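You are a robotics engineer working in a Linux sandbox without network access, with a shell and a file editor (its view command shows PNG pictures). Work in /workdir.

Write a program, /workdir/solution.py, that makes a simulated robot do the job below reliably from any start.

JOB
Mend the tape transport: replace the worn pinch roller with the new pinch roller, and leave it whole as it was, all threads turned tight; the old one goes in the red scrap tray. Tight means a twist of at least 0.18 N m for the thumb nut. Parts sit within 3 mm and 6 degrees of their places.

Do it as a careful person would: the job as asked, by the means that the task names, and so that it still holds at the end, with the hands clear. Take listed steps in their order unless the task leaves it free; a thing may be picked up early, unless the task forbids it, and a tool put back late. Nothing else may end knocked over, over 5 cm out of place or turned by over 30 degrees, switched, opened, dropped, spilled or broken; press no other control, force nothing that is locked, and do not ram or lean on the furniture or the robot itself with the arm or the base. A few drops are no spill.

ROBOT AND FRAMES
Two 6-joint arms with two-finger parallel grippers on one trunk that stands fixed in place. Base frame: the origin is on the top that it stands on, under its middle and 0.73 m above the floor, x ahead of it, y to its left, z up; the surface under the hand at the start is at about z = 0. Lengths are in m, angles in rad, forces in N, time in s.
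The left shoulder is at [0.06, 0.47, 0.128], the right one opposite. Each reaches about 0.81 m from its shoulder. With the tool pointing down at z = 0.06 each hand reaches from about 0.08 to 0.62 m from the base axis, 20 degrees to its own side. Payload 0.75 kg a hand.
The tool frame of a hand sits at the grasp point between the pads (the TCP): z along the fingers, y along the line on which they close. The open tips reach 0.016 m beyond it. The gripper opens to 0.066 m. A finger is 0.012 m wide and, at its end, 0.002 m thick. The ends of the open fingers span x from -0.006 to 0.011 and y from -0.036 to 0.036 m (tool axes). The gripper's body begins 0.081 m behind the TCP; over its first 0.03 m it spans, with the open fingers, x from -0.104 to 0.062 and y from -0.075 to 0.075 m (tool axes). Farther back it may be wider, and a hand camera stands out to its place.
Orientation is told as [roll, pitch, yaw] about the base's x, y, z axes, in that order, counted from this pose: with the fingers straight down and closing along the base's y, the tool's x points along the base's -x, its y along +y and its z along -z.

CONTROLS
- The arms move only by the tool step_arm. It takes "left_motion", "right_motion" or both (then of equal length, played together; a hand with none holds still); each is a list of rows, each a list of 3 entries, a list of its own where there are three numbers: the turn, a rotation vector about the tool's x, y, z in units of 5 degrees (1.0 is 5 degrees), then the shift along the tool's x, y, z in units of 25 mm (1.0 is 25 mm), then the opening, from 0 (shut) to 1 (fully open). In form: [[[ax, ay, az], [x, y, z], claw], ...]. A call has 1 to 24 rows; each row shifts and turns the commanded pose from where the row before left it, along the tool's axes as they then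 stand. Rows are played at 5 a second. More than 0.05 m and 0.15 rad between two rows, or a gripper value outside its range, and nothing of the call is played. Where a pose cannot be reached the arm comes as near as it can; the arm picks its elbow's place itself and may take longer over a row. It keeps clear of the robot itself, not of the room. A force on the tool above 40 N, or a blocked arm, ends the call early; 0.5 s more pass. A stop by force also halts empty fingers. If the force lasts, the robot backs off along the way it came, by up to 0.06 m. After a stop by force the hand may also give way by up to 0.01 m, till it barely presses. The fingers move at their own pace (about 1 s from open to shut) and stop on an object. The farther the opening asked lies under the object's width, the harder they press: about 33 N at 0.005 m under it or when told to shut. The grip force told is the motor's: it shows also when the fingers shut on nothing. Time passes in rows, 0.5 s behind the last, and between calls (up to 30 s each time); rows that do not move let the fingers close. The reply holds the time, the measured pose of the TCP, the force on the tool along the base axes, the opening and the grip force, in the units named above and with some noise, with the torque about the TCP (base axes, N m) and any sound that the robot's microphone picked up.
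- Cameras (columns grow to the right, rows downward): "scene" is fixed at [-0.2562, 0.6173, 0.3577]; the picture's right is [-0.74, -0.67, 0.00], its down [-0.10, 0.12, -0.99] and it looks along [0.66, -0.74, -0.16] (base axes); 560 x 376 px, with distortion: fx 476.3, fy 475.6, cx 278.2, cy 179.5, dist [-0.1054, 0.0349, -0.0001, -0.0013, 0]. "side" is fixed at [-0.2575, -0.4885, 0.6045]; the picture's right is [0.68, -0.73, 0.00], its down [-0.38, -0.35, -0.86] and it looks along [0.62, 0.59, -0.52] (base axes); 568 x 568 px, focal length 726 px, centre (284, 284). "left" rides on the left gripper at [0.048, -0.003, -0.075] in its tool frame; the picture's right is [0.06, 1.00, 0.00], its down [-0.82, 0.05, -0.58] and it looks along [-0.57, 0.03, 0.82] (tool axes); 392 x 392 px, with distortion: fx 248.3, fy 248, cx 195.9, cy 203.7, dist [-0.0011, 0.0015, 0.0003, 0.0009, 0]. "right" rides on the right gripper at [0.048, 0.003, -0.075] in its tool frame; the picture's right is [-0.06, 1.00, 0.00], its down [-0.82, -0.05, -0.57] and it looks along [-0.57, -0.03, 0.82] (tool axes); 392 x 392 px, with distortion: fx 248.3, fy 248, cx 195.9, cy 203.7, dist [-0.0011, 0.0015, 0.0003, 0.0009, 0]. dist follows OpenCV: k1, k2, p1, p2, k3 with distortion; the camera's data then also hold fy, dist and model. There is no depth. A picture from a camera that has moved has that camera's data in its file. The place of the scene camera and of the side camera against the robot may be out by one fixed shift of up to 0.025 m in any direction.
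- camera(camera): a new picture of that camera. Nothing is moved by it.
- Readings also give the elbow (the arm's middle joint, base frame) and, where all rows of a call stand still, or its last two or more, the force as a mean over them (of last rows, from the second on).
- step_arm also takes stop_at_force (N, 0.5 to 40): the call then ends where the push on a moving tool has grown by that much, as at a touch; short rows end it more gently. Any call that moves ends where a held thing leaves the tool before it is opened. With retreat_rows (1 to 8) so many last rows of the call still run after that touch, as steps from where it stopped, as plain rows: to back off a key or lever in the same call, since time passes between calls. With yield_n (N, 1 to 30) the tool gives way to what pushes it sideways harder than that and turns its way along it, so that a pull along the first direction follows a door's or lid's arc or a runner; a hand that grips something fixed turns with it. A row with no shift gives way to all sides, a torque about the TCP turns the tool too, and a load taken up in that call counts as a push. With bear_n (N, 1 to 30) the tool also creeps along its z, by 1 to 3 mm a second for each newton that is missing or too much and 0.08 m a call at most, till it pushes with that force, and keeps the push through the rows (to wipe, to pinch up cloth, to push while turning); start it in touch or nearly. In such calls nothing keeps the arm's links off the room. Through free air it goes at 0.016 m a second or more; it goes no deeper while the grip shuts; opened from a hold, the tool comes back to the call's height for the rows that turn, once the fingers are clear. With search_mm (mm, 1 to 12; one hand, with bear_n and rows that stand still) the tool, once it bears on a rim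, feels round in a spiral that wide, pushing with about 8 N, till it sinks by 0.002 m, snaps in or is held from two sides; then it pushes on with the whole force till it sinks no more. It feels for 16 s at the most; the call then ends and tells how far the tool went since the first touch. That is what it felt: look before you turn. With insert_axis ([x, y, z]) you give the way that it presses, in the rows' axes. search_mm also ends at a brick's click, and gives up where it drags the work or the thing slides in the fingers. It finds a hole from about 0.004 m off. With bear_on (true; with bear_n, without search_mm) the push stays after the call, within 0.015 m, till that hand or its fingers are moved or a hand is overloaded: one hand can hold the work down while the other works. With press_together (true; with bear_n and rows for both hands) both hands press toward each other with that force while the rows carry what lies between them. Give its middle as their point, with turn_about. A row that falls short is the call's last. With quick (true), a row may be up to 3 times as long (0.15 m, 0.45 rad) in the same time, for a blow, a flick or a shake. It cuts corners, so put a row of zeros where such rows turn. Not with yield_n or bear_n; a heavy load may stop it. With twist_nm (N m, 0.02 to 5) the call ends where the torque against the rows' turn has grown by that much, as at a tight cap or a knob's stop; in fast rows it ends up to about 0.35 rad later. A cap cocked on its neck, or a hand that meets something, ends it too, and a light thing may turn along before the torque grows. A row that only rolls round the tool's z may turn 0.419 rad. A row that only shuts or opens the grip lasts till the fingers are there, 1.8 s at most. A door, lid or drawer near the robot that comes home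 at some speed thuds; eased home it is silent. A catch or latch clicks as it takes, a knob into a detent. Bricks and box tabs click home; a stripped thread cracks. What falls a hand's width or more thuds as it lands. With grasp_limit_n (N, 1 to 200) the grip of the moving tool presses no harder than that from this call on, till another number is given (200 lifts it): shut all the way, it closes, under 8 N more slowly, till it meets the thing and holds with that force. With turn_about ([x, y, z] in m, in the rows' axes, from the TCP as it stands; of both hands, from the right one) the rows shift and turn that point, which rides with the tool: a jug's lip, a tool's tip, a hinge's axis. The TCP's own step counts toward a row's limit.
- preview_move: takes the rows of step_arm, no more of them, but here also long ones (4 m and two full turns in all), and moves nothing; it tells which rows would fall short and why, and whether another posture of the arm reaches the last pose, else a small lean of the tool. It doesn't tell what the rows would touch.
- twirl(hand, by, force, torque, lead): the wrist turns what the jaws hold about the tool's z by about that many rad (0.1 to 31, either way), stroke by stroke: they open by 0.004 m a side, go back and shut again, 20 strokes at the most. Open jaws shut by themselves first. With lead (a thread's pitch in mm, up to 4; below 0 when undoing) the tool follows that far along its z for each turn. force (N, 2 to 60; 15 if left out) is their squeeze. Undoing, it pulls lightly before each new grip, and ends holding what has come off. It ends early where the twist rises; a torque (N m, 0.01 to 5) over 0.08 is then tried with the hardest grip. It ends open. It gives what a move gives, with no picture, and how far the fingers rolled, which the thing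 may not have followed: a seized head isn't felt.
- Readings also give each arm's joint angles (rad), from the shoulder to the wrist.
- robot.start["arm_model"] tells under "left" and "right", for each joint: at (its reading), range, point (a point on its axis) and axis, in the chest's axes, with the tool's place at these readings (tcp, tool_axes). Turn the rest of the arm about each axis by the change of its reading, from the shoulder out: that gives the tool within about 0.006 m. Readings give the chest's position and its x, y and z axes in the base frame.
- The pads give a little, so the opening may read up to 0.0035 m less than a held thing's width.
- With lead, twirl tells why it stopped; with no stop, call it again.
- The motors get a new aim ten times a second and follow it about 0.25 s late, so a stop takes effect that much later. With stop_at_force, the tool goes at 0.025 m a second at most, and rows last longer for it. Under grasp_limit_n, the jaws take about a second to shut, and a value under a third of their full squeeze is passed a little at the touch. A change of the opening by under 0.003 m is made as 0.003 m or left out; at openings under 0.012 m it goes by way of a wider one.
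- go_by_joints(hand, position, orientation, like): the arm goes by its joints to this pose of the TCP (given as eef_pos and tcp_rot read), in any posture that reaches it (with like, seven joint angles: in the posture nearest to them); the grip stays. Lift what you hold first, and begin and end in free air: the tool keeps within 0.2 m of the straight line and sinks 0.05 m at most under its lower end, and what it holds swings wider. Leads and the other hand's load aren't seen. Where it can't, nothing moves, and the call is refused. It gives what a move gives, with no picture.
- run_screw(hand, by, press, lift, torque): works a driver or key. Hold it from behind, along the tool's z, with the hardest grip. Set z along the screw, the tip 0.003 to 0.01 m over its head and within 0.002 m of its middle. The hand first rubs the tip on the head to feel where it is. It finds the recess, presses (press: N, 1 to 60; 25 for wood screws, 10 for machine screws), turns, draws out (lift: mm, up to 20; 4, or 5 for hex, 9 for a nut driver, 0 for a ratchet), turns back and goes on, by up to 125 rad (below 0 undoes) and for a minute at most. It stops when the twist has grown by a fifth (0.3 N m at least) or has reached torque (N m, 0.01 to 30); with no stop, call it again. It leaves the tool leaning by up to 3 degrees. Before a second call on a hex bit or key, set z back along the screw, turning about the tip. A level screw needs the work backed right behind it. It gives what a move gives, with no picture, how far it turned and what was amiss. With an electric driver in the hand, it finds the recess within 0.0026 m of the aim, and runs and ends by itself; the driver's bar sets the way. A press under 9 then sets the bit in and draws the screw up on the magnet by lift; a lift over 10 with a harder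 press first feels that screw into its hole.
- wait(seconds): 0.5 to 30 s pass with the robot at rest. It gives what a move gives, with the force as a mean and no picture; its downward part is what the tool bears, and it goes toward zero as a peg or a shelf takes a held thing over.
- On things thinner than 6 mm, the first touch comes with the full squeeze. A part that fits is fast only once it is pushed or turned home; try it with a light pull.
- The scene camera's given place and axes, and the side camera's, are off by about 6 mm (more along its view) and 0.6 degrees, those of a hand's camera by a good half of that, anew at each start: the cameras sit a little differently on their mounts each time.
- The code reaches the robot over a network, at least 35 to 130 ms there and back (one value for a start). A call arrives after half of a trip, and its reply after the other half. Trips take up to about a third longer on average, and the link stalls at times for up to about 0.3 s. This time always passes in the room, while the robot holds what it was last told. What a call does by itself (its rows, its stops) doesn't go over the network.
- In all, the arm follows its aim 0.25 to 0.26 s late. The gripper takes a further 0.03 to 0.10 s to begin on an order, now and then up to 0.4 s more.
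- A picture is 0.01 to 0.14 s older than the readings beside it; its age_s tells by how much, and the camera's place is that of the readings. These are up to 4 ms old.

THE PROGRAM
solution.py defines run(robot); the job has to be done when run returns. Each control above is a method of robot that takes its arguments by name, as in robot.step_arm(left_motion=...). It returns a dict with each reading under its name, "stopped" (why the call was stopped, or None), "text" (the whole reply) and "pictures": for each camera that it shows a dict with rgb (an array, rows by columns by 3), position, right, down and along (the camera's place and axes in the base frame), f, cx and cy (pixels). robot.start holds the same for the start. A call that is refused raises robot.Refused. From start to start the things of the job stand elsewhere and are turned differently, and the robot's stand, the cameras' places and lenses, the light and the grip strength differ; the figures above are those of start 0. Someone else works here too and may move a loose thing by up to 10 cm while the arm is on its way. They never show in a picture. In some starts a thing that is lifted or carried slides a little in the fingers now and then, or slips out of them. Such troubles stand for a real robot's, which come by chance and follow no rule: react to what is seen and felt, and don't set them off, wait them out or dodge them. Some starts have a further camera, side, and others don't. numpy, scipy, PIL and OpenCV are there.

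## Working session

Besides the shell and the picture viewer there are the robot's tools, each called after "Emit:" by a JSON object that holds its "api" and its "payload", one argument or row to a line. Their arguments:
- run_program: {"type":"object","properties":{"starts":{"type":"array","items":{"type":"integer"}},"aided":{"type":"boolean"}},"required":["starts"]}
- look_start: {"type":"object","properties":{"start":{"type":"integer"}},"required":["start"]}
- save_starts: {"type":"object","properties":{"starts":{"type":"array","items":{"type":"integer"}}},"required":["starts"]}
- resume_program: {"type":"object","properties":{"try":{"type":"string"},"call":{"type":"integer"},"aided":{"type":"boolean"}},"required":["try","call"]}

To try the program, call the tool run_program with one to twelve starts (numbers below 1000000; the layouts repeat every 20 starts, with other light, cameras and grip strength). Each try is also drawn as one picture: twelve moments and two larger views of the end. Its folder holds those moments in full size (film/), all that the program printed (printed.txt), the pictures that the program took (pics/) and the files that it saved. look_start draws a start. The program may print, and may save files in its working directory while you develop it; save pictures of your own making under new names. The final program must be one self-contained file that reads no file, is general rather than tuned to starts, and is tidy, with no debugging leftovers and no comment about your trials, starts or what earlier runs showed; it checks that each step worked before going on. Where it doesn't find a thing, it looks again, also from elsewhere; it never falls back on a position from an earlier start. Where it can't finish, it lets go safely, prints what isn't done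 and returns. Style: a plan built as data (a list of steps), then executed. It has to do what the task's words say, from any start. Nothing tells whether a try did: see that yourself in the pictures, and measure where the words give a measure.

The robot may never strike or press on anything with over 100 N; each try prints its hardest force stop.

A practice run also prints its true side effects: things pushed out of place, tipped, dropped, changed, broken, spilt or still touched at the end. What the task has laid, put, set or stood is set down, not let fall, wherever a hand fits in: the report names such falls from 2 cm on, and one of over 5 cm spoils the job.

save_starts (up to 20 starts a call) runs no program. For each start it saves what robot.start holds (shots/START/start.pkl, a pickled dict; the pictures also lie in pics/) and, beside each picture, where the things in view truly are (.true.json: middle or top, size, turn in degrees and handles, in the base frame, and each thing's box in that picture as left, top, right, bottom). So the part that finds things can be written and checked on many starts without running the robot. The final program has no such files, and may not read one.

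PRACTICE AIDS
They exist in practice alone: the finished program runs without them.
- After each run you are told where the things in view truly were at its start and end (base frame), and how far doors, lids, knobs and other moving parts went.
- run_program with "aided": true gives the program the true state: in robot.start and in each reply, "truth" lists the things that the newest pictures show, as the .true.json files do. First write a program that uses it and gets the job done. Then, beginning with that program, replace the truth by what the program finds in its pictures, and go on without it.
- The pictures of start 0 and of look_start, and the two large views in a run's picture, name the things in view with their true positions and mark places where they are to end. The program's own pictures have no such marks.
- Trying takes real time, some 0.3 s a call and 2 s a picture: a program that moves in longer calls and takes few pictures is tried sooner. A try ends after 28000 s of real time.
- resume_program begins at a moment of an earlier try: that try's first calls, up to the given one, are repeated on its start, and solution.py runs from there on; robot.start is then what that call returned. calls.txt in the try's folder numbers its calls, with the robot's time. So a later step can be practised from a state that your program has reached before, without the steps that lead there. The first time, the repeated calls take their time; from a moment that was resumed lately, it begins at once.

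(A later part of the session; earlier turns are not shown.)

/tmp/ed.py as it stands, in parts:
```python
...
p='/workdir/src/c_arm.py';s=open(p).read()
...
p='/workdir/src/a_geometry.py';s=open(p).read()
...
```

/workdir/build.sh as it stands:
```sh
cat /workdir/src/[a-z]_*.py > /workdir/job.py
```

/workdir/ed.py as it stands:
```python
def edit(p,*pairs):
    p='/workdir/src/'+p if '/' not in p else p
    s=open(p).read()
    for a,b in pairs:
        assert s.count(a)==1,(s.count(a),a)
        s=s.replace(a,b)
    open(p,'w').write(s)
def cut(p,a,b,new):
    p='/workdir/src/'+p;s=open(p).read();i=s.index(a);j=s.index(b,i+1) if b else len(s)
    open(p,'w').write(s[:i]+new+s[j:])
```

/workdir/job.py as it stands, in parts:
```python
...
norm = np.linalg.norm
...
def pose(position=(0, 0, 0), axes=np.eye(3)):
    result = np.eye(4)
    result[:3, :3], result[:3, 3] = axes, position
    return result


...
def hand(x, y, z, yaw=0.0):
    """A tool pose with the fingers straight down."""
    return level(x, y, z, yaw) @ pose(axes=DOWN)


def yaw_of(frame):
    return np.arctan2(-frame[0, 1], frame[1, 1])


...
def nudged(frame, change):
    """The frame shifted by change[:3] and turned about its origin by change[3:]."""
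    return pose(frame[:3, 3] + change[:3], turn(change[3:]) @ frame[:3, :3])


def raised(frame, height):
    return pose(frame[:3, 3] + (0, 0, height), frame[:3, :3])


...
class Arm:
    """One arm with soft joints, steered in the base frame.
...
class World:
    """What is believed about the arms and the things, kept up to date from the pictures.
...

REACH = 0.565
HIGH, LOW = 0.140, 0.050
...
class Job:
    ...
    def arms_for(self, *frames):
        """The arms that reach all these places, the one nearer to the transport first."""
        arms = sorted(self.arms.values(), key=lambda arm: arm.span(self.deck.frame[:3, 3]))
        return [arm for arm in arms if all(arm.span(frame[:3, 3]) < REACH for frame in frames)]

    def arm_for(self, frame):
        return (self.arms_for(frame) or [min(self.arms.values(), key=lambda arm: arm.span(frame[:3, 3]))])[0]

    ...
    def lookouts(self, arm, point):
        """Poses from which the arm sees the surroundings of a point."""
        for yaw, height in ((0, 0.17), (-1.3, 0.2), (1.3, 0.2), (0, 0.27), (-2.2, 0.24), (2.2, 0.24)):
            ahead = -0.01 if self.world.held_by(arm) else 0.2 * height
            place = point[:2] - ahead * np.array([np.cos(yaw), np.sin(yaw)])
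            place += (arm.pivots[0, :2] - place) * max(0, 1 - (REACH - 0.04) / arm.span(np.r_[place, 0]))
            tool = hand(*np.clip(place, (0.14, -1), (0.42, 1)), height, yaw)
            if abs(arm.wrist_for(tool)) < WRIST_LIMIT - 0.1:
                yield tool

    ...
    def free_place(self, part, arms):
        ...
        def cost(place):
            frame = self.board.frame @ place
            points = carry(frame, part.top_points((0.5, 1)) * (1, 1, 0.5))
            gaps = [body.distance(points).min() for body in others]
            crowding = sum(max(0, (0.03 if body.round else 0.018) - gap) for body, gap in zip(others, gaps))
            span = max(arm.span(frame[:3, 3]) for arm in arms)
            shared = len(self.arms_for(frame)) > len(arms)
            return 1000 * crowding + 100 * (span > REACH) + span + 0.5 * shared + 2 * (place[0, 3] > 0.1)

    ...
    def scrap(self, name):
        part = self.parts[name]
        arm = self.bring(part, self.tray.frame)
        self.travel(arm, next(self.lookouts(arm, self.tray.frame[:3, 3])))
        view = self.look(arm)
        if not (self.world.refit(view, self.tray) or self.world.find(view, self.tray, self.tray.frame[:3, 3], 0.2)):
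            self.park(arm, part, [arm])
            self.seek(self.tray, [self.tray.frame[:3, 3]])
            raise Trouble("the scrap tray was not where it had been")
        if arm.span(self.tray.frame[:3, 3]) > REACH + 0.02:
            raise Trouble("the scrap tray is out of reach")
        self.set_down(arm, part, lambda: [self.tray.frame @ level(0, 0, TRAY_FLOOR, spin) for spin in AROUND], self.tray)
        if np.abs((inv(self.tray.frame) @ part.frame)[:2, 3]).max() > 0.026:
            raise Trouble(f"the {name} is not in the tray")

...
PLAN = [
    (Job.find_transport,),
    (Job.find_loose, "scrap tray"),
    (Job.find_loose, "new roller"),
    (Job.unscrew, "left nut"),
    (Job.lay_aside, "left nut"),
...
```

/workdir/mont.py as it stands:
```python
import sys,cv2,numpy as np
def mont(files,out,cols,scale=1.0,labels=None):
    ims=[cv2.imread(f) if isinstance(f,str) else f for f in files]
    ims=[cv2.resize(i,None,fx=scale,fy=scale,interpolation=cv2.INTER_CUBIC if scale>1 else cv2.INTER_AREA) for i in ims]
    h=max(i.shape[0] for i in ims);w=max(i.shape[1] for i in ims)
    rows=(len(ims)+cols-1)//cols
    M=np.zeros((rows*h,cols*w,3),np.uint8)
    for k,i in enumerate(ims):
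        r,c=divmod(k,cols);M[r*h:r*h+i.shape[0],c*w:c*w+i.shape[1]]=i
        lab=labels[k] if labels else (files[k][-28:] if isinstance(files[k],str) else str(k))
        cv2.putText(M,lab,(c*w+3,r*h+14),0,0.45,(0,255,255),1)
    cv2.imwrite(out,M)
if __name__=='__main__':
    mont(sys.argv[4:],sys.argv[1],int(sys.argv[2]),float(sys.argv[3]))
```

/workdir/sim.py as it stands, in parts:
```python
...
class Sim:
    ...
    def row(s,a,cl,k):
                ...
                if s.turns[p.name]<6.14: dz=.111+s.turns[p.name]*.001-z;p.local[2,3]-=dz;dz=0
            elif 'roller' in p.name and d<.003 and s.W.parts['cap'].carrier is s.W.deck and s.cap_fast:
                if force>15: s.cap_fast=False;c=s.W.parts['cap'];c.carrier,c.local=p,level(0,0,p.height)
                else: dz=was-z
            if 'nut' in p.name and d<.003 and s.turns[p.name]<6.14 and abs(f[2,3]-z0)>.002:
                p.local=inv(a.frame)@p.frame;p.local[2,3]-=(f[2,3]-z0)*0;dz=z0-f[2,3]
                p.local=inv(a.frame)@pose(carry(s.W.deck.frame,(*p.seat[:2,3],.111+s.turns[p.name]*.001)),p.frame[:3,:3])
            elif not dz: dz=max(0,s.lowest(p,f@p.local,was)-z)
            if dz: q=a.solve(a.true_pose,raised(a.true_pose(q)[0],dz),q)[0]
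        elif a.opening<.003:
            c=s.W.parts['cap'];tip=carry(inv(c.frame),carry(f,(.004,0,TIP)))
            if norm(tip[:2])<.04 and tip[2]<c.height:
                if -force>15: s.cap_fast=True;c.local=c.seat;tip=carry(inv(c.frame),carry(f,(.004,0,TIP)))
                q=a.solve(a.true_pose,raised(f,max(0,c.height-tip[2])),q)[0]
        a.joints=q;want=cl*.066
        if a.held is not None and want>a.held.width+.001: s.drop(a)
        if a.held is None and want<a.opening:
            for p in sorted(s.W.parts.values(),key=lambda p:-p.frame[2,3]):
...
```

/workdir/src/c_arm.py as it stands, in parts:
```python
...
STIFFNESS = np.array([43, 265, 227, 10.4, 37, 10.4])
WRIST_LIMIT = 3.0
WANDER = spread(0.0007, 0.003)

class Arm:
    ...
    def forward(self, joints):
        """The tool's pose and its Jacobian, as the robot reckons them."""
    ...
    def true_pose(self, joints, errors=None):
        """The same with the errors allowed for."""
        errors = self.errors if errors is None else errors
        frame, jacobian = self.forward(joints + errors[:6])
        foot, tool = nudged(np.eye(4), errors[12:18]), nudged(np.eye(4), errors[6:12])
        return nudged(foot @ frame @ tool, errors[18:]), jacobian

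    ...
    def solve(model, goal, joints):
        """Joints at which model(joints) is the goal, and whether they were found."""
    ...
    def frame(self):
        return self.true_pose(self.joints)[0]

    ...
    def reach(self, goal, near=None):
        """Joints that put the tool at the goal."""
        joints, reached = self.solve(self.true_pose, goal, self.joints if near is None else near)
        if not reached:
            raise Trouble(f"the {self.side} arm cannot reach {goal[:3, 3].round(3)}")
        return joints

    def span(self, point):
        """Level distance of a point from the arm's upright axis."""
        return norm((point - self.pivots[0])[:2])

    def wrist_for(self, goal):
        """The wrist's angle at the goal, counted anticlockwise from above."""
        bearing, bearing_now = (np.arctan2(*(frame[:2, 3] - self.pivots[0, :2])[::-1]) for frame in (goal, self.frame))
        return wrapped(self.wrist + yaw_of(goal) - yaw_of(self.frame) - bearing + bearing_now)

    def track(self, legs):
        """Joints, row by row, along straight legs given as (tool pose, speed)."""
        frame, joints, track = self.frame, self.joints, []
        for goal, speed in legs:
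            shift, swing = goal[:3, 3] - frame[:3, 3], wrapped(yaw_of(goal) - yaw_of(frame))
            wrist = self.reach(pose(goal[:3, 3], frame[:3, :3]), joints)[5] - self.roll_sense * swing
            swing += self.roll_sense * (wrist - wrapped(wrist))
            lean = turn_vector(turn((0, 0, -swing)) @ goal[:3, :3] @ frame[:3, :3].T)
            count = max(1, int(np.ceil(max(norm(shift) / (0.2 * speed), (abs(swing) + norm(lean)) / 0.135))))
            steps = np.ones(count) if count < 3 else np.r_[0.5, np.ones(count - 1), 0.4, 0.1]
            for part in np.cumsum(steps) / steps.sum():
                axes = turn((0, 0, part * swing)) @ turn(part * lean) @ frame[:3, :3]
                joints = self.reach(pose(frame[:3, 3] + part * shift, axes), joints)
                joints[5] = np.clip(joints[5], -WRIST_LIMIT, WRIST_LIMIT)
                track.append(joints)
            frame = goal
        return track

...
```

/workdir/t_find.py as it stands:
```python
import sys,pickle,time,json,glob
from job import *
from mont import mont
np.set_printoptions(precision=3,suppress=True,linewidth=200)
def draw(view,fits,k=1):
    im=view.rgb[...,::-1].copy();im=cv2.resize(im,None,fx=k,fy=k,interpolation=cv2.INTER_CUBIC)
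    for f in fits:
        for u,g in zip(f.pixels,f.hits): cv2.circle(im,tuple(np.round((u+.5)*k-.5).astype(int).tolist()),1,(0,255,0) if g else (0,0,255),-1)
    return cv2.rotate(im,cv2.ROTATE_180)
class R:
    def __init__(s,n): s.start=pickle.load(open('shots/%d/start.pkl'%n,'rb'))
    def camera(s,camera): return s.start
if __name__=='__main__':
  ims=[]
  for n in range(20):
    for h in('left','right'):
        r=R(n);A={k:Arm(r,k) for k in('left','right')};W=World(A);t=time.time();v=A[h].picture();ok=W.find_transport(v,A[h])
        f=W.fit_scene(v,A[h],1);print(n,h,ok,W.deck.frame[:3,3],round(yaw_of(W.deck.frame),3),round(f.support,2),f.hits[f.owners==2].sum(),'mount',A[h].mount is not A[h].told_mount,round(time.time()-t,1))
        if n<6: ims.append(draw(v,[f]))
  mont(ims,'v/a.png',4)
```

```bash
cd /workdir; export OMP_NUM_THREADS=1; cat > /tmp/r.py <<'EOF'
import sys; sys.path.insert(0,'/workdir')
from t_find import *
r=R(0);a=Arm(r,'left');print(a.pivots,a.limits)
d=np.array([.27,-.96,0])
for z in (.02,.04,.06,.08,.1,.12,.14,.16,.18,.2,.24,.27):
    q=a.joints;out=[]
    for s in np.arange(.36,.7,.002):
        q2,ok=a.solve(a.forward,hand(*(a.pivots[0]+d*s)[:2],z),q)
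        if not ok or (q2<a.limits[:,0]).any() or (q2>a.limits[:,1]).any(): break
        q=q2;out.append((s,np.linalg.svd(a.forward(q)[1])[1][-1],q))
    print(z,round(out[-1][0],3),ok,out[-1][2],[ (round(o[0],2),round(o[1],3)) for o in out[::-10][:5]])
EOF
python3 /tmp/r.py | sed 's/np.float64//g'
```

```text
[[0.06  0.47  0.08 ]
 [0.06  0.47  0.128]
 [0.109 0.413 0.424]
 [0.237 0.264 0.46 ]
 [0.301 0.189 0.478]
 [0.3   0.19  0.373]] [[-3.054  3.054]
 [-1.815  1.222]
 [ 0.035  3.107]
 [-3.054  3.054]
 [-1.833  2.199]
 [-3.054  3.054]]
0.02 0.6 False [1.296 1.183 0.276 0.001 1.683 1.296] [((0.6), (0.01)), ((0.58), (0.062)), ((0.56), (0.086)), ((0.54), (0.104)), ((0.52), (0.119))]
0.04 0.596 False [1.296 1.131 0.313 0.001 1.698 1.296] [((0.6), (0.014)), ((0.58), (0.062)), ((0.56), (0.086)), ((0.54), (0.104)), ((0.52), (0.119))]
0.06 0.592 False [1.296 1.101 0.306 0.001 1.735 1.296] [((0.59), (0.013)), ((0.57), (0.062)), ((0.55), (0.086)), ((0.53), (0.104)), ((0.51), (0.118))]
0.08 0.588 False [1.296 1.102 0.234 0.001 1.805 1.296] [((0.59), (0.005)), ((0.57), (0.061)), ((0.55), (0.085)), ((0.53), (0.103)), ((0.51), (0.117))]
0.1 0.582 False [1.296 1.046 0.279 0.001 1.817 1.296] [((0.58), (0.01)), ((0.56), (0.061)), ((0.54), (0.085)), ((0.52), (0.102)), ((0.5), (0.117))]
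0.12 0.576 False [1.296 1.026 0.25  0.001 1.866 1.296] [((0.58), (0.006)), ((0.56), (0.06)), ((0.54), (0.084)), ((0.52), (0.102)), ((0.5), (0.116))]
0.14 0.568 False [1.296 0.958 0.315 0.001 1.869 1.296] [((0.57), (0.014)), ((0.55), (0.061)), ((0.53), (0.084)), ((0.51), (0.102)), ((0.49), (0.116))]
0.16 0.56 False [1.296 0.92  0.319 0.001 1.902 1.296] [((0.56), (0.015)), ((0.54), (0.061)), ((0.52), (0.084)), ((0.5), (0.101)), ((0.48), (0.115))]
0.18 0.552 False [1.296 0.907 0.274 0.001 1.961 1.296] [((0.55), (0.009)), ((0.53), (0.059)), ((0.51), (0.083)), ((0.49), (0.1)), ((0.47), (0.114))]
0.2 0.542 False [1.296 0.858 0.298 0.001 1.985 1.296] [((0.54), (0.012)), ((0.52), (0.06)), ((0.5), (0.082)), ((0.48), (0.099)), ((0.46), (0.113))]
0.24 0.52 False [1.296 0.786 0.292 0.001 2.064 1.296] [((0.52), (0.012)), ((0.5), (0.058)), ((0.48), (0.081)), ((0.46), (0.097)), ((0.44), (0.111))]
0.27 0.5 False [1.296 0.71  0.325 0.001 2.107 1.296] [((0.5), (0.016)), ((0.48), (0.058)), ((0.46), (0.08)), ((0.44), (0.096)), ((0.42), (0.109))]
```

```bash
cd /workdir; python3 - <<'EOF'
from ed import *
cut('c_arm.py','    def span','    def wrist_for','''    def stretch(self, frame):
        """Distance from the shoulder to the wrist when the fingers work on something at this place."""
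        return norm(frame[:3, 3] + (0, 0, HAND_LENGTH + 0.035) - self.pivots[1])

    def drawn_in(self, goal):
        """The goal, moved level toward the shoulder as far as it lies out of reach."""
        offset = goal[:3, 3] + (0, 0, HAND_LENGTH) - self.pivots[1]
        share = np.sqrt(max(FULL_STRETCH ** 2 - offset[2] ** 2, 0.01)) / norm(offset[:2])
        return nudged(goal, np.r_[offset[:2] * min(0, share - 1), np.zeros(4)])

''')
edit('c_arm.py',("WRIST_LIMIT = 3.0\n","WRIST_LIMIT, HAND_LENGTH, FULL_STRETCH = 3.0, 0.2, 0.596\n"),
("""        for goal, speed in legs:
            shift,""","""        for goal, speed in legs:
            goal = self.drawn_in(goal)
            shift,"""),
("wrist = self.reach(pose(goal[:3, 3], frame[:3, :3]), joints)[5]","wrist = self.reach(hand(*goal[:3, 3], yaw_of(frame)), joints)[5]"))
edit('e_job.py',("REACH = 0.565","REACH = 0.585"),
("key=lambda arm: arm.span(self.deck.frame[:3, 3]))","key=lambda arm: arm.stretch(self.deck.frame))"),
("all(arm.span(frame[:3, 3]) < REACH for","all(arm.stretch(frame) < REACH for"),
("key=lambda arm: arm.span(frame[:3, 3]))])[0]","key=lambda arm: arm.stretch(frame))])[0]"),
("""            place += (arm.pivots[0, :2] - place) * max(0, 1 - (REACH - 0.04) / arm.span(np.r_[place, 0]))
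            tool = hand(*np.clip(place, (0.14, -1), (0.42, 1)), height, yaw)
""","""            tool = arm.drawn_in(hand(*np.clip(place, (0.14, -1), (0.42, 1)), height, yaw))
"""),
("span = max(arm.span(frame[:3, 3]) for arm in arms)","stretch = max(arm.stretch(frame) for arm in arms)"),
("100 * (span > REACH) + span +","100 * (stretch > REACH) + stretch +"),
("if arm.span(self.tray.frame[:3, 3]) > REACH + 0.02:","if arm.stretch(self.tray.frame) > FULL_STRETCH + 0.01:"))
EOF
sh build.sh; grep -n "span(" job.py; export OMP_NUM_THREADS=1 OPENBLAS_NUM_THREADS=1; (for n in 0 2 5 7 8; do timeout 250 python3 sim.py $n > /tmp/sim$n.txt 2>&1; done) & (for n in 11 13 16 18 19; do timeout 250 python3 sim.py $n > /tmp/sim$n.txt 2>&1; done); wait; for n in 0 2 5 7 8 11 13 16 18 19; do echo "== $n"; grep -v -E "True t| took | left .* fall -?0\.[0-9] " /tmp/sim$n.txt | cut -c1-200 | tail -8; done
```

```text
== 0
put_on cap: the cap is not to be found
put_on cap: the cap is not to be found
put_on cap: the cap is not to be found
put_on cap: the cap is not to be found
put_on cap: the cap is not to be found
13 put_on cap False t 124 calls 72 pics 34 cpu 19
535.349999999991 316 113 {'left nut': np.float64(6.15), 'right nut': np.float64(6.15)} {} False
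== 2
put_on cap: the cap is not to be found
put_on cap: the cap is not to be found
put_on cap: the cap is not to be found
put_on cap: the cap is not to be found
put_on cap: the cap is not to be found
13 put_on cap False t 129 calls 73 pics 34 cpu 20
527.7499999999894 301 105 {'left nut': np.float64(6.15), 'right nut': np.float64(6.15)} {} False
== 5
Traceback (most recent call last):
  File "/workdir/sim.py", line 137, in <module>
    else: S=Sim(n);J=Job(S)
            ~~~^^^
  File "/workdir/sim.py", line 19, in __init__
    t=T['red scrap tray'];W.tray.put(level(*t['centre'][:2],t['foot_top_z'][0],np.radians(t['yaw']+90)),W.board)
      ~^^^^^^^^^^^^^^^^^^
KeyError: 'red scrap tray'
== 7
   sim t=346 LOAD COLLISION new roller board -0.0025
put_on cap: the cap is not to be found
put_on cap: the cap is not to be found
put_on cap: the cap is not to be found
put_on cap: the cap is not to be found
put_on cap: the cap is not to be found
13 put_on cap False t 124 calls 72 pics 34 cpu 20
535.5499999999911 316 113 {'left nut': 6.15, 'right nut': 6.15} {} False
== 8
put_on cap: the cap is not to be found
put_on cap: the cap is not to be found
put_on cap: the cap is not to be found
put_on cap: the cap is not to be found
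put_on cap: the cap is not to be found
13 put_on cap False t 125 calls 72 pics 34 cpu 21
535.8999999999911 317 114 {'left nut': np.float64(6.15), 'right nut': np.float64(6.15)} {} False
== 11
Traceback (most recent call last):
  File "/workdir/sim.py", line 137, in <module>
    else: S=Sim(n);J=Job(S)
            ~~~^^^
  File "/workdir/sim.py", line 19, in __init__
    t=T['red scrap tray'];W.tray.put(level(*t['centre'][:2],t['foot_top_z'][0],np.radians(t['yaw']+90)),W.board)
      ~^^^^^^^^^^^^^^^^^^
KeyError: 'red scrap tray'
== 13
   sim t=552 COLLISION left new roller -0.0048
   sim t=552 COLLISION left tape transport -0.0069
   sim t=552 COLLISION left new roller -0.005
put_on new roller: the new roller is not to be found
put_on new roller: the new roller is not to be found
put_on new roller: the new roller is not to be found
12 put_on new roller False t 296 calls 269 pics 81 cpu 23
626.7000000000086 451 140 {'left nut': np.float64(6.15), 'right nut': np.float64(6.15)} {} True
== 16
put_on cap: the cap is not to be found
put_on cap: the cap is not to be found
put_on cap: the cap is not to be found
put_on cap: the cap is not to be found
put_on cap: the cap is not to be found
13 put_on cap False t 124 calls 72 pics 34 cpu 21
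527.3999999999896 314 112 {'left nut': 6.15, 'right nut': np.float64(6.15)} {} False
== 18
   sim t=386 LOAD COLLISION new roller board -0.0025
put_on cap: the cap is not to be found
put_on cap: the cap is not to be found
put_on cap: the cap is not to be found
put_on cap: the cap is not to be found
put_on cap: the cap is not to be found
13 put_on cap False t 129 calls 73 pics 34 cpu 22
545.8499999999925 310 109 {'left nut': 6.15, 'right nut': np.float64(6.15)} {} False
== 19
put_on cap: the cap is not to be found
put_on cap: the cap is not to be found
put_on cap: the cap is not to be found
put_on cap: the cap is not to be found
put_on cap: the cap is not to be found
13 put_on cap False t 124 calls 72 pics 34 cpu 19
502.69999999998686 297 106 {'left nut': 6.15, 'right nut': np.float64(6.15)} {} False
```

```bash
cd /workdir; sed -i "s/t=T\['red scrap tray'\];/t=T.get('red scrap tray',dict(centre=(.43,c[1]-.265),foot_top_z=[.009],yaw=-90));/" sim.py; grep -n -A12 "^10 " /tmp/sim13.txt | cut -c1-150;  grep -n -A14 "^10 " /tmp/sim0.txt | cut -c1-150; export OMP_NUM_THREADS=1; cat > /tmp/dbg.py <<'EOF'
import sys; sys.path.insert(0,'/workdir')
from sim import *
import __main__; __main__.Sim=Sim
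from t_find import draw,mont
S,J=pickle.load(open('/tmp/sim%s_%s.pkl'%tuple(sys.argv[1:3]),'rb'))
ims=[];old=World.accept
def acc(self,view,thing,fits):
    r=old(self,view,thing,fits)
    print(thing.name,r,[(round(f.support,2),f.hits.sum()) for f in fits][:3],thing.frame[:3,3]);view.rgb=view.rgb.copy();view.rgb[~view.free]//=3;ims.append(draw(view,fits[:1]))
    return r
World.accept=acc
st=PLAN[int(sys.argv[2])]
try: st[0](J,*st[1:])
except Trouble as e: print(e)
mont(ims[:6],'v/a.png',3)
EOF
python3 /tmp/dbg.py 0 13 | head
```

```text
23:10 lay_aside shield True t 25 calls 16 pics 5 cpu 1
24-   sim t=311 took worn roller [ 4.   0.  19.6]
25-   sim t=326 left worn roller fall 0.0 mm off pin 129.8 [0.207 0.    0.009]
26-11 pull_off worn roller cap True t 29 calls 22 pics 7 cpu 2
27-   sim t=342 took new roller [ 2.9  0.  19.8]
28-   sim t=350 left new roller fall 0.0 mm off pin 174.4 [ 0.207 -0.07   0.009]
29-   sim t=364 took new roller [ 2.9  0.  19.8]
30-   sim t=400 LOAD COLLISION new roller cap -0.0026
31-put_on new roller: the new roller does not go on
32-LIMIT left [0.999 1.222 1.281 0.025 0.593 0.957]
33-LIMIT left [0.999 1.23  1.273 0.025 0.592 0.957]
34-LIMIT left [0.999 1.237 1.266 0.025 0.591 0.957]
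35-LIMIT left [0.999 1.245 1.258 0.025 0.59  0.957]
25:10 lay_aside shield True t 25 calls 16 pics 5 cpu 1
26-   sim t=315 took worn roller [ 4.   0.  19.6]
27-   sim t=330 left worn roller fall 0.0 mm off pin 129.5 [0.207 0.    0.009]
28-11 pull_off worn roller cap True t 29 calls 22 pics 7 cpu 3
29-   sim t=345 took new roller [ 2.8  0.  19.8]
30-   sim t=354 left new roller fall 0.0 mm off pin 174.6 [ 0.207 -0.07   0.009]
31-   sim t=368 took new roller [ 2.9  0.  19.9]
32-   sim t=410 left new roller fall -0.0 mm off pin 0.2 [0.321 0.062 0.048]
33-12 put_on new roller True t 76 calls 61 pics 20 cpu 7
34-put_on cap: the cap is not to be found
35-put_on cap: the cap is not to be found
36-put_on cap: the cap is not to be found
37-put_on cap: the cap is not to be found
38-put_on cap: the cap is not to be found
39-13 put_on cap False t 124 calls 72 pics 34 cpu 19
cap False [(np.float64(0.29), np.int64(5))] [0.342 0.069 0.045]
cap False [(np.float64(0.29), np.int64(5))] [0.342 0.069 0.045]
cap False [(np.float64(0.0), np.int64(0)), (np.float64(0.44), np.int64(16)), (np.float64(0.0), np.int64(0))] [0.342 0.069 0.045]
cap False [(np.float64(0.26), np.int64(10)), (np.float64(0.29), np.int64(11)), (np.float64(0.26), np.int64(10))] [0.342 0.069 0.045]
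cap False [(np.float64(0.0), np.int64(0)), (np.float64(0.79), np.int64(15)), (np.float64(0.7), np.int64(23))] [0.342 0.069 0.045]
cap False [(np.float64(0.0), np.int64(0)), (np.float64(1.0), np.int64(33)), (np.float64(0.63), np.int64(29))] [0.342 0.069 0.045]
cap False [(np.float64(0.0), np.int64(0)), (np.float64(1.0), np.int64(26)), (np.float64(0.92), np.int64(24))] [0.342 0.069 0.045]
cap False [(np.float64(0.0), np.int64(0)), (np.float64(0.94), np.int64(17)), (np.float64(1.0), np.int64(21))] [0.342 0.069 0.045]
the cap is not to be found
```

```bash
cd /workdir; export OMP_NUM_THREADS=1; echo "print(S.W.parts['cap'].frame[:3,3],S.cap_fast)" >> /tmp/dbg.py; python3 /tmp/dbg.py 0 11 | head -20
```

```text
   sim t=315 took worn roller [ 4.   0.  19.6]
   sim t=330 left worn roller fall 0.0 mm off pin 129.5 [0.207 0.    0.009]
worn roller True [(np.float64(1.0), np.int64(67))] [0.208 0.    0.009]
cap False [(np.float64(0.51), np.int64(26))] [0.208 0.    0.025]
cap False [(np.float64(0.55), np.int64(28))] [0.208 0.    0.025]
cap False [(np.float64(0.21), np.int64(8)), (np.float64(0.12), np.int64(6)), (np.float64(0.12), np.int64(4))] [0.208 0.    0.025]
cap True [(np.float64(0.13), np.int64(7)), (np.float64(0.17), np.int64(9)), (np.float64(0.2), np.int64(9))] [0.342 0.069 0.045]
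[0.321 0.062 0.065] True
```

View /workdir/v/a.png

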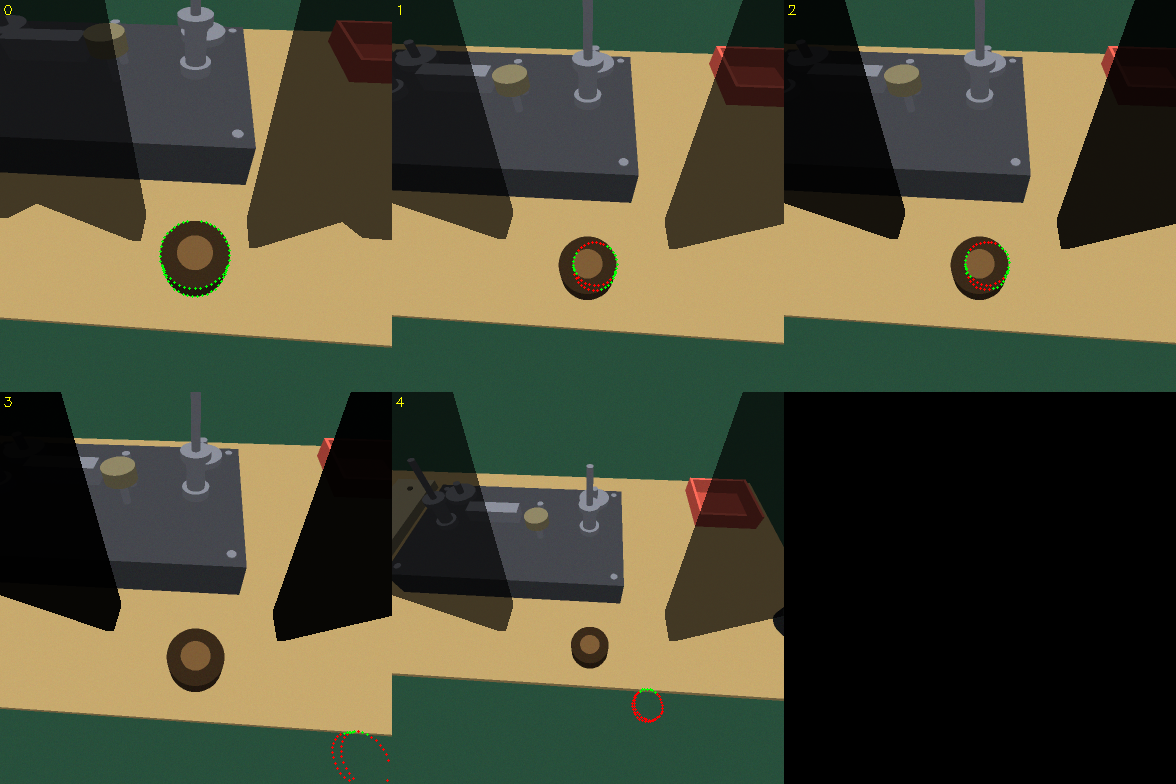

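```bash
cd /workdir; python3 - <<'EOF'
from ed import *
edit('/workdir/sim.py',("            if dz: q=a.solve(a.true_pose,raised(a.true_pose(q)[0],dz),q)[0]\n","""            side=np.zeros(3)
            if was<p.entry-.001 and d<.003:
                side=(p.frame-a.true_pose(q)[0]@p.local)[:3,3]*(1,1,0)
            if dz or side.any(): q=a.solve(a.true_pose,nudged(a.true_pose(q)[0],np.r_[side+(0,0,dz),0,0,0]),q)[0]
"""))
EOF
export OMP_NUM_THREADS=1 OPENBLAS_NUM_THREADS=1; (for n in 0 2 5 7 8; do timeout 250 python3 sim.py $n > /tmp/sim$n.txt 2>&1; done) & (for n in 11 13 16 18 19; do timeout 250 python3 sim.py $n > /tmp/sim$n.txt 2>&1; done); wait; for n in 0 2 5 7 8 11 13 16 18 19; do echo "== $n"; grep -v -E "True t| took | left .* fall -?0\.[0-9] " /tmp/sim$n.txt | cut -c1-200 | tail -8; done
```

```text
== 0
777.6500000000307 439 151 {'left nut': np.float64(0.0), 'right nut': np.float64(0.0)} {'right nut': np.float64(0.45373943283929746), 'left nut': np.float64(0.5305461542213376)} True
== 2
   sim t=495 left right spacer fall 3.2 mm off pin 0.4 [ 0.335 -0.042  0.088]
780.5500000000306 439 145 {'left nut': np.float64(0.0), 'right nut': np.float64(0.0)} {'right nut': np.float64(0.45811348402475627), 'left nut': np.float64(0.5536368190077144)} True
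== 5
750.9000000000267 422 146 {'left nut': np.float64(0.0), 'right nut': np.float64(0.0)} {'right nut': np.float64(0.46294373035524355), 'left nut': np.float64(0.5240743193204892)} True
== 7
   sim t=348 LOAD COLLISION new roller board -0.0025
785.6000000000316 442 152 {'left nut': np.float64(0.0), 'right nut': np.float64(0.0)} {'right nut': np.float64(0.47884556968163905), 'left nut': np.float64(0.5539051407938305)} True
== 8
775.4500000000303 439 151 {'left nut': np.float64(0.0), 'right nut': np.float64(0.0)} {'right nut': np.float64(0.4194597703239375), 'left nut': np.float64(0.27997866569878105)} True
== 11
742.3500000000253 419 145 {'left nut': np.float64(0.0), 'right nut': np.float64(0.0)} {'right nut': np.float64(0.456458628605755), 'left nut': np.float64(0.45330331497335663)} True
== 13
   sim t=43 COLLISION left cover -0.0022
   sim t=44 COLLISION left cover -0.0024
783.2000000000315 443 152 {'left nut': np.float64(0.0), 'right nut': np.float64(0.0)} {'right nut': np.float64(0.44760432124455884), 'left nut': np.float64(0.5208187117700468)} True
== 16
777.8500000000308 440 151 {'left nut': np.float64(0.0), 'right nut': np.float64(0.0)} {'right nut': np.float64(0.45506343768551905), 'left nut': np.float64(0.5772648112055127)} True
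== 18
put_on new roller: the new roller is not where it was
   sim t=366 LOAD COLLISION new roller board -0.0025
   sim t=507 left right spacer fall 2.9 mm off pin 0.7 [ 0.334 -0.042  0.088]
791.9000000000325 448 148 {'left nut': np.float64(0.0), 'right nut': np.float64(0.0)} {'right nut': np.float64(0.4957438270710475), 'left nut': np.float64(0.5870686276739242)} True
== 19
753.9500000000272 425 145 {'left nut': np.float64(0.0), 'right nut': np.float64(0.0)} {'right nut': np.float64(0.4348586986550226), 'left nut': np.float64(0.5797743453148367)} True
```

Emit:
{"api": "resume_program", "payload": {
  "try": "006_start0",
  "call": 199,
  "aided": true
}}

```text
start 0: the program ran to its end; ended at 521 s after 171 calls; force stops 1, the hardest at 40 N; side effects: none; picture: runs/012_start0/film.png
truly, at the start (base frame, m): tape guide middle [0.335, 0.172, 0.063], turned -90.0 degrees; tape guide middle [0.335, 0.008, 0.063], turned -90.0 degrees; new pinch roller middle [0.246, -0.205, 0.017], turned -21.0 degrees; roller cap middle [0.321, 0.062, 0.07], turned -90.0 degrees; head shield middle [0.335, 0.09, 0.088], turned -90.0 degrees; cover spacer middle [0.335, 0.172, 0.092], turned -90.0 degrees; head cover middle [0.335, 0.09, 0.105], turned -90.0 degrees; thumb nut middle [0.335, 0.172, 0.118], turned -90.0 degrees; thumb nut middle [0.335, 0.008, 0.118], turned -90.0 degrees; worn pinch roller middle [0.321, 0.062, 0.056], turned -90.0 degrees; scrap top [0.43, -0.175, 0.013], turned -90.0 degrees; tape transport middle [0.335, 0.09, 0.066], turned -90.0 degrees; tape transport work board middle [0.335, 0.09, 0.005], turned -90.0 degrees; red scrap tray middle [0.43, -0.175, 0.02], turned -90.0 degrees; tape transport leaflet middle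 [0.605, 0.09, 0.133], turned -90.0 degrees
truly, at the end (base frame, m): tape guide middle [0.329, 0.175, 0.063], turned -89.0 degrees; tape guide middle [0.332, 0.011, 0.063], turned -89.0 degrees; new pinch roller middle [0.317, 0.064, 0.056], turned -21.0 degrees; roller cap middle [0.317, 0.064, 0.07], turned -104.0 degrees; head shield middle [0.343, 0.285, 0.017], turned 1.0 degrees; cover spacer middle [0.202, 0.269, 0.016], turned -88.0 degrees; cover spacer middle [0.205, 0.215, 0.016], turned -89.0 degrees; head cover middle [0.342, 0.376, 0.015], turned 1.0 degrees; thumb nut middle [0.202, 0.38, 0.016], turned 135.0 degrees; thumb nut middle [0.204, 0.324, 0.016], turned 163.0 degrees; worn pinch roller middle [0.431, -0.173, 0.021], turned 180.0 degrees; scrap top [0.43, -0.175, 0.013], turned -90.0 degrees; red scrap tray middle [0.43, -0.175, 0.02], turned -90.0 degrees; tape transport work board middle [0.335, 0.09, 0.005], turned -90.0 degrees; tape transport middle [0.331, 0.093, 0.066], turned -89.0 degrees; tape transport leaflet middle [0.605, 0.09, 0.133], turned -90.0 degrees
DONE
```

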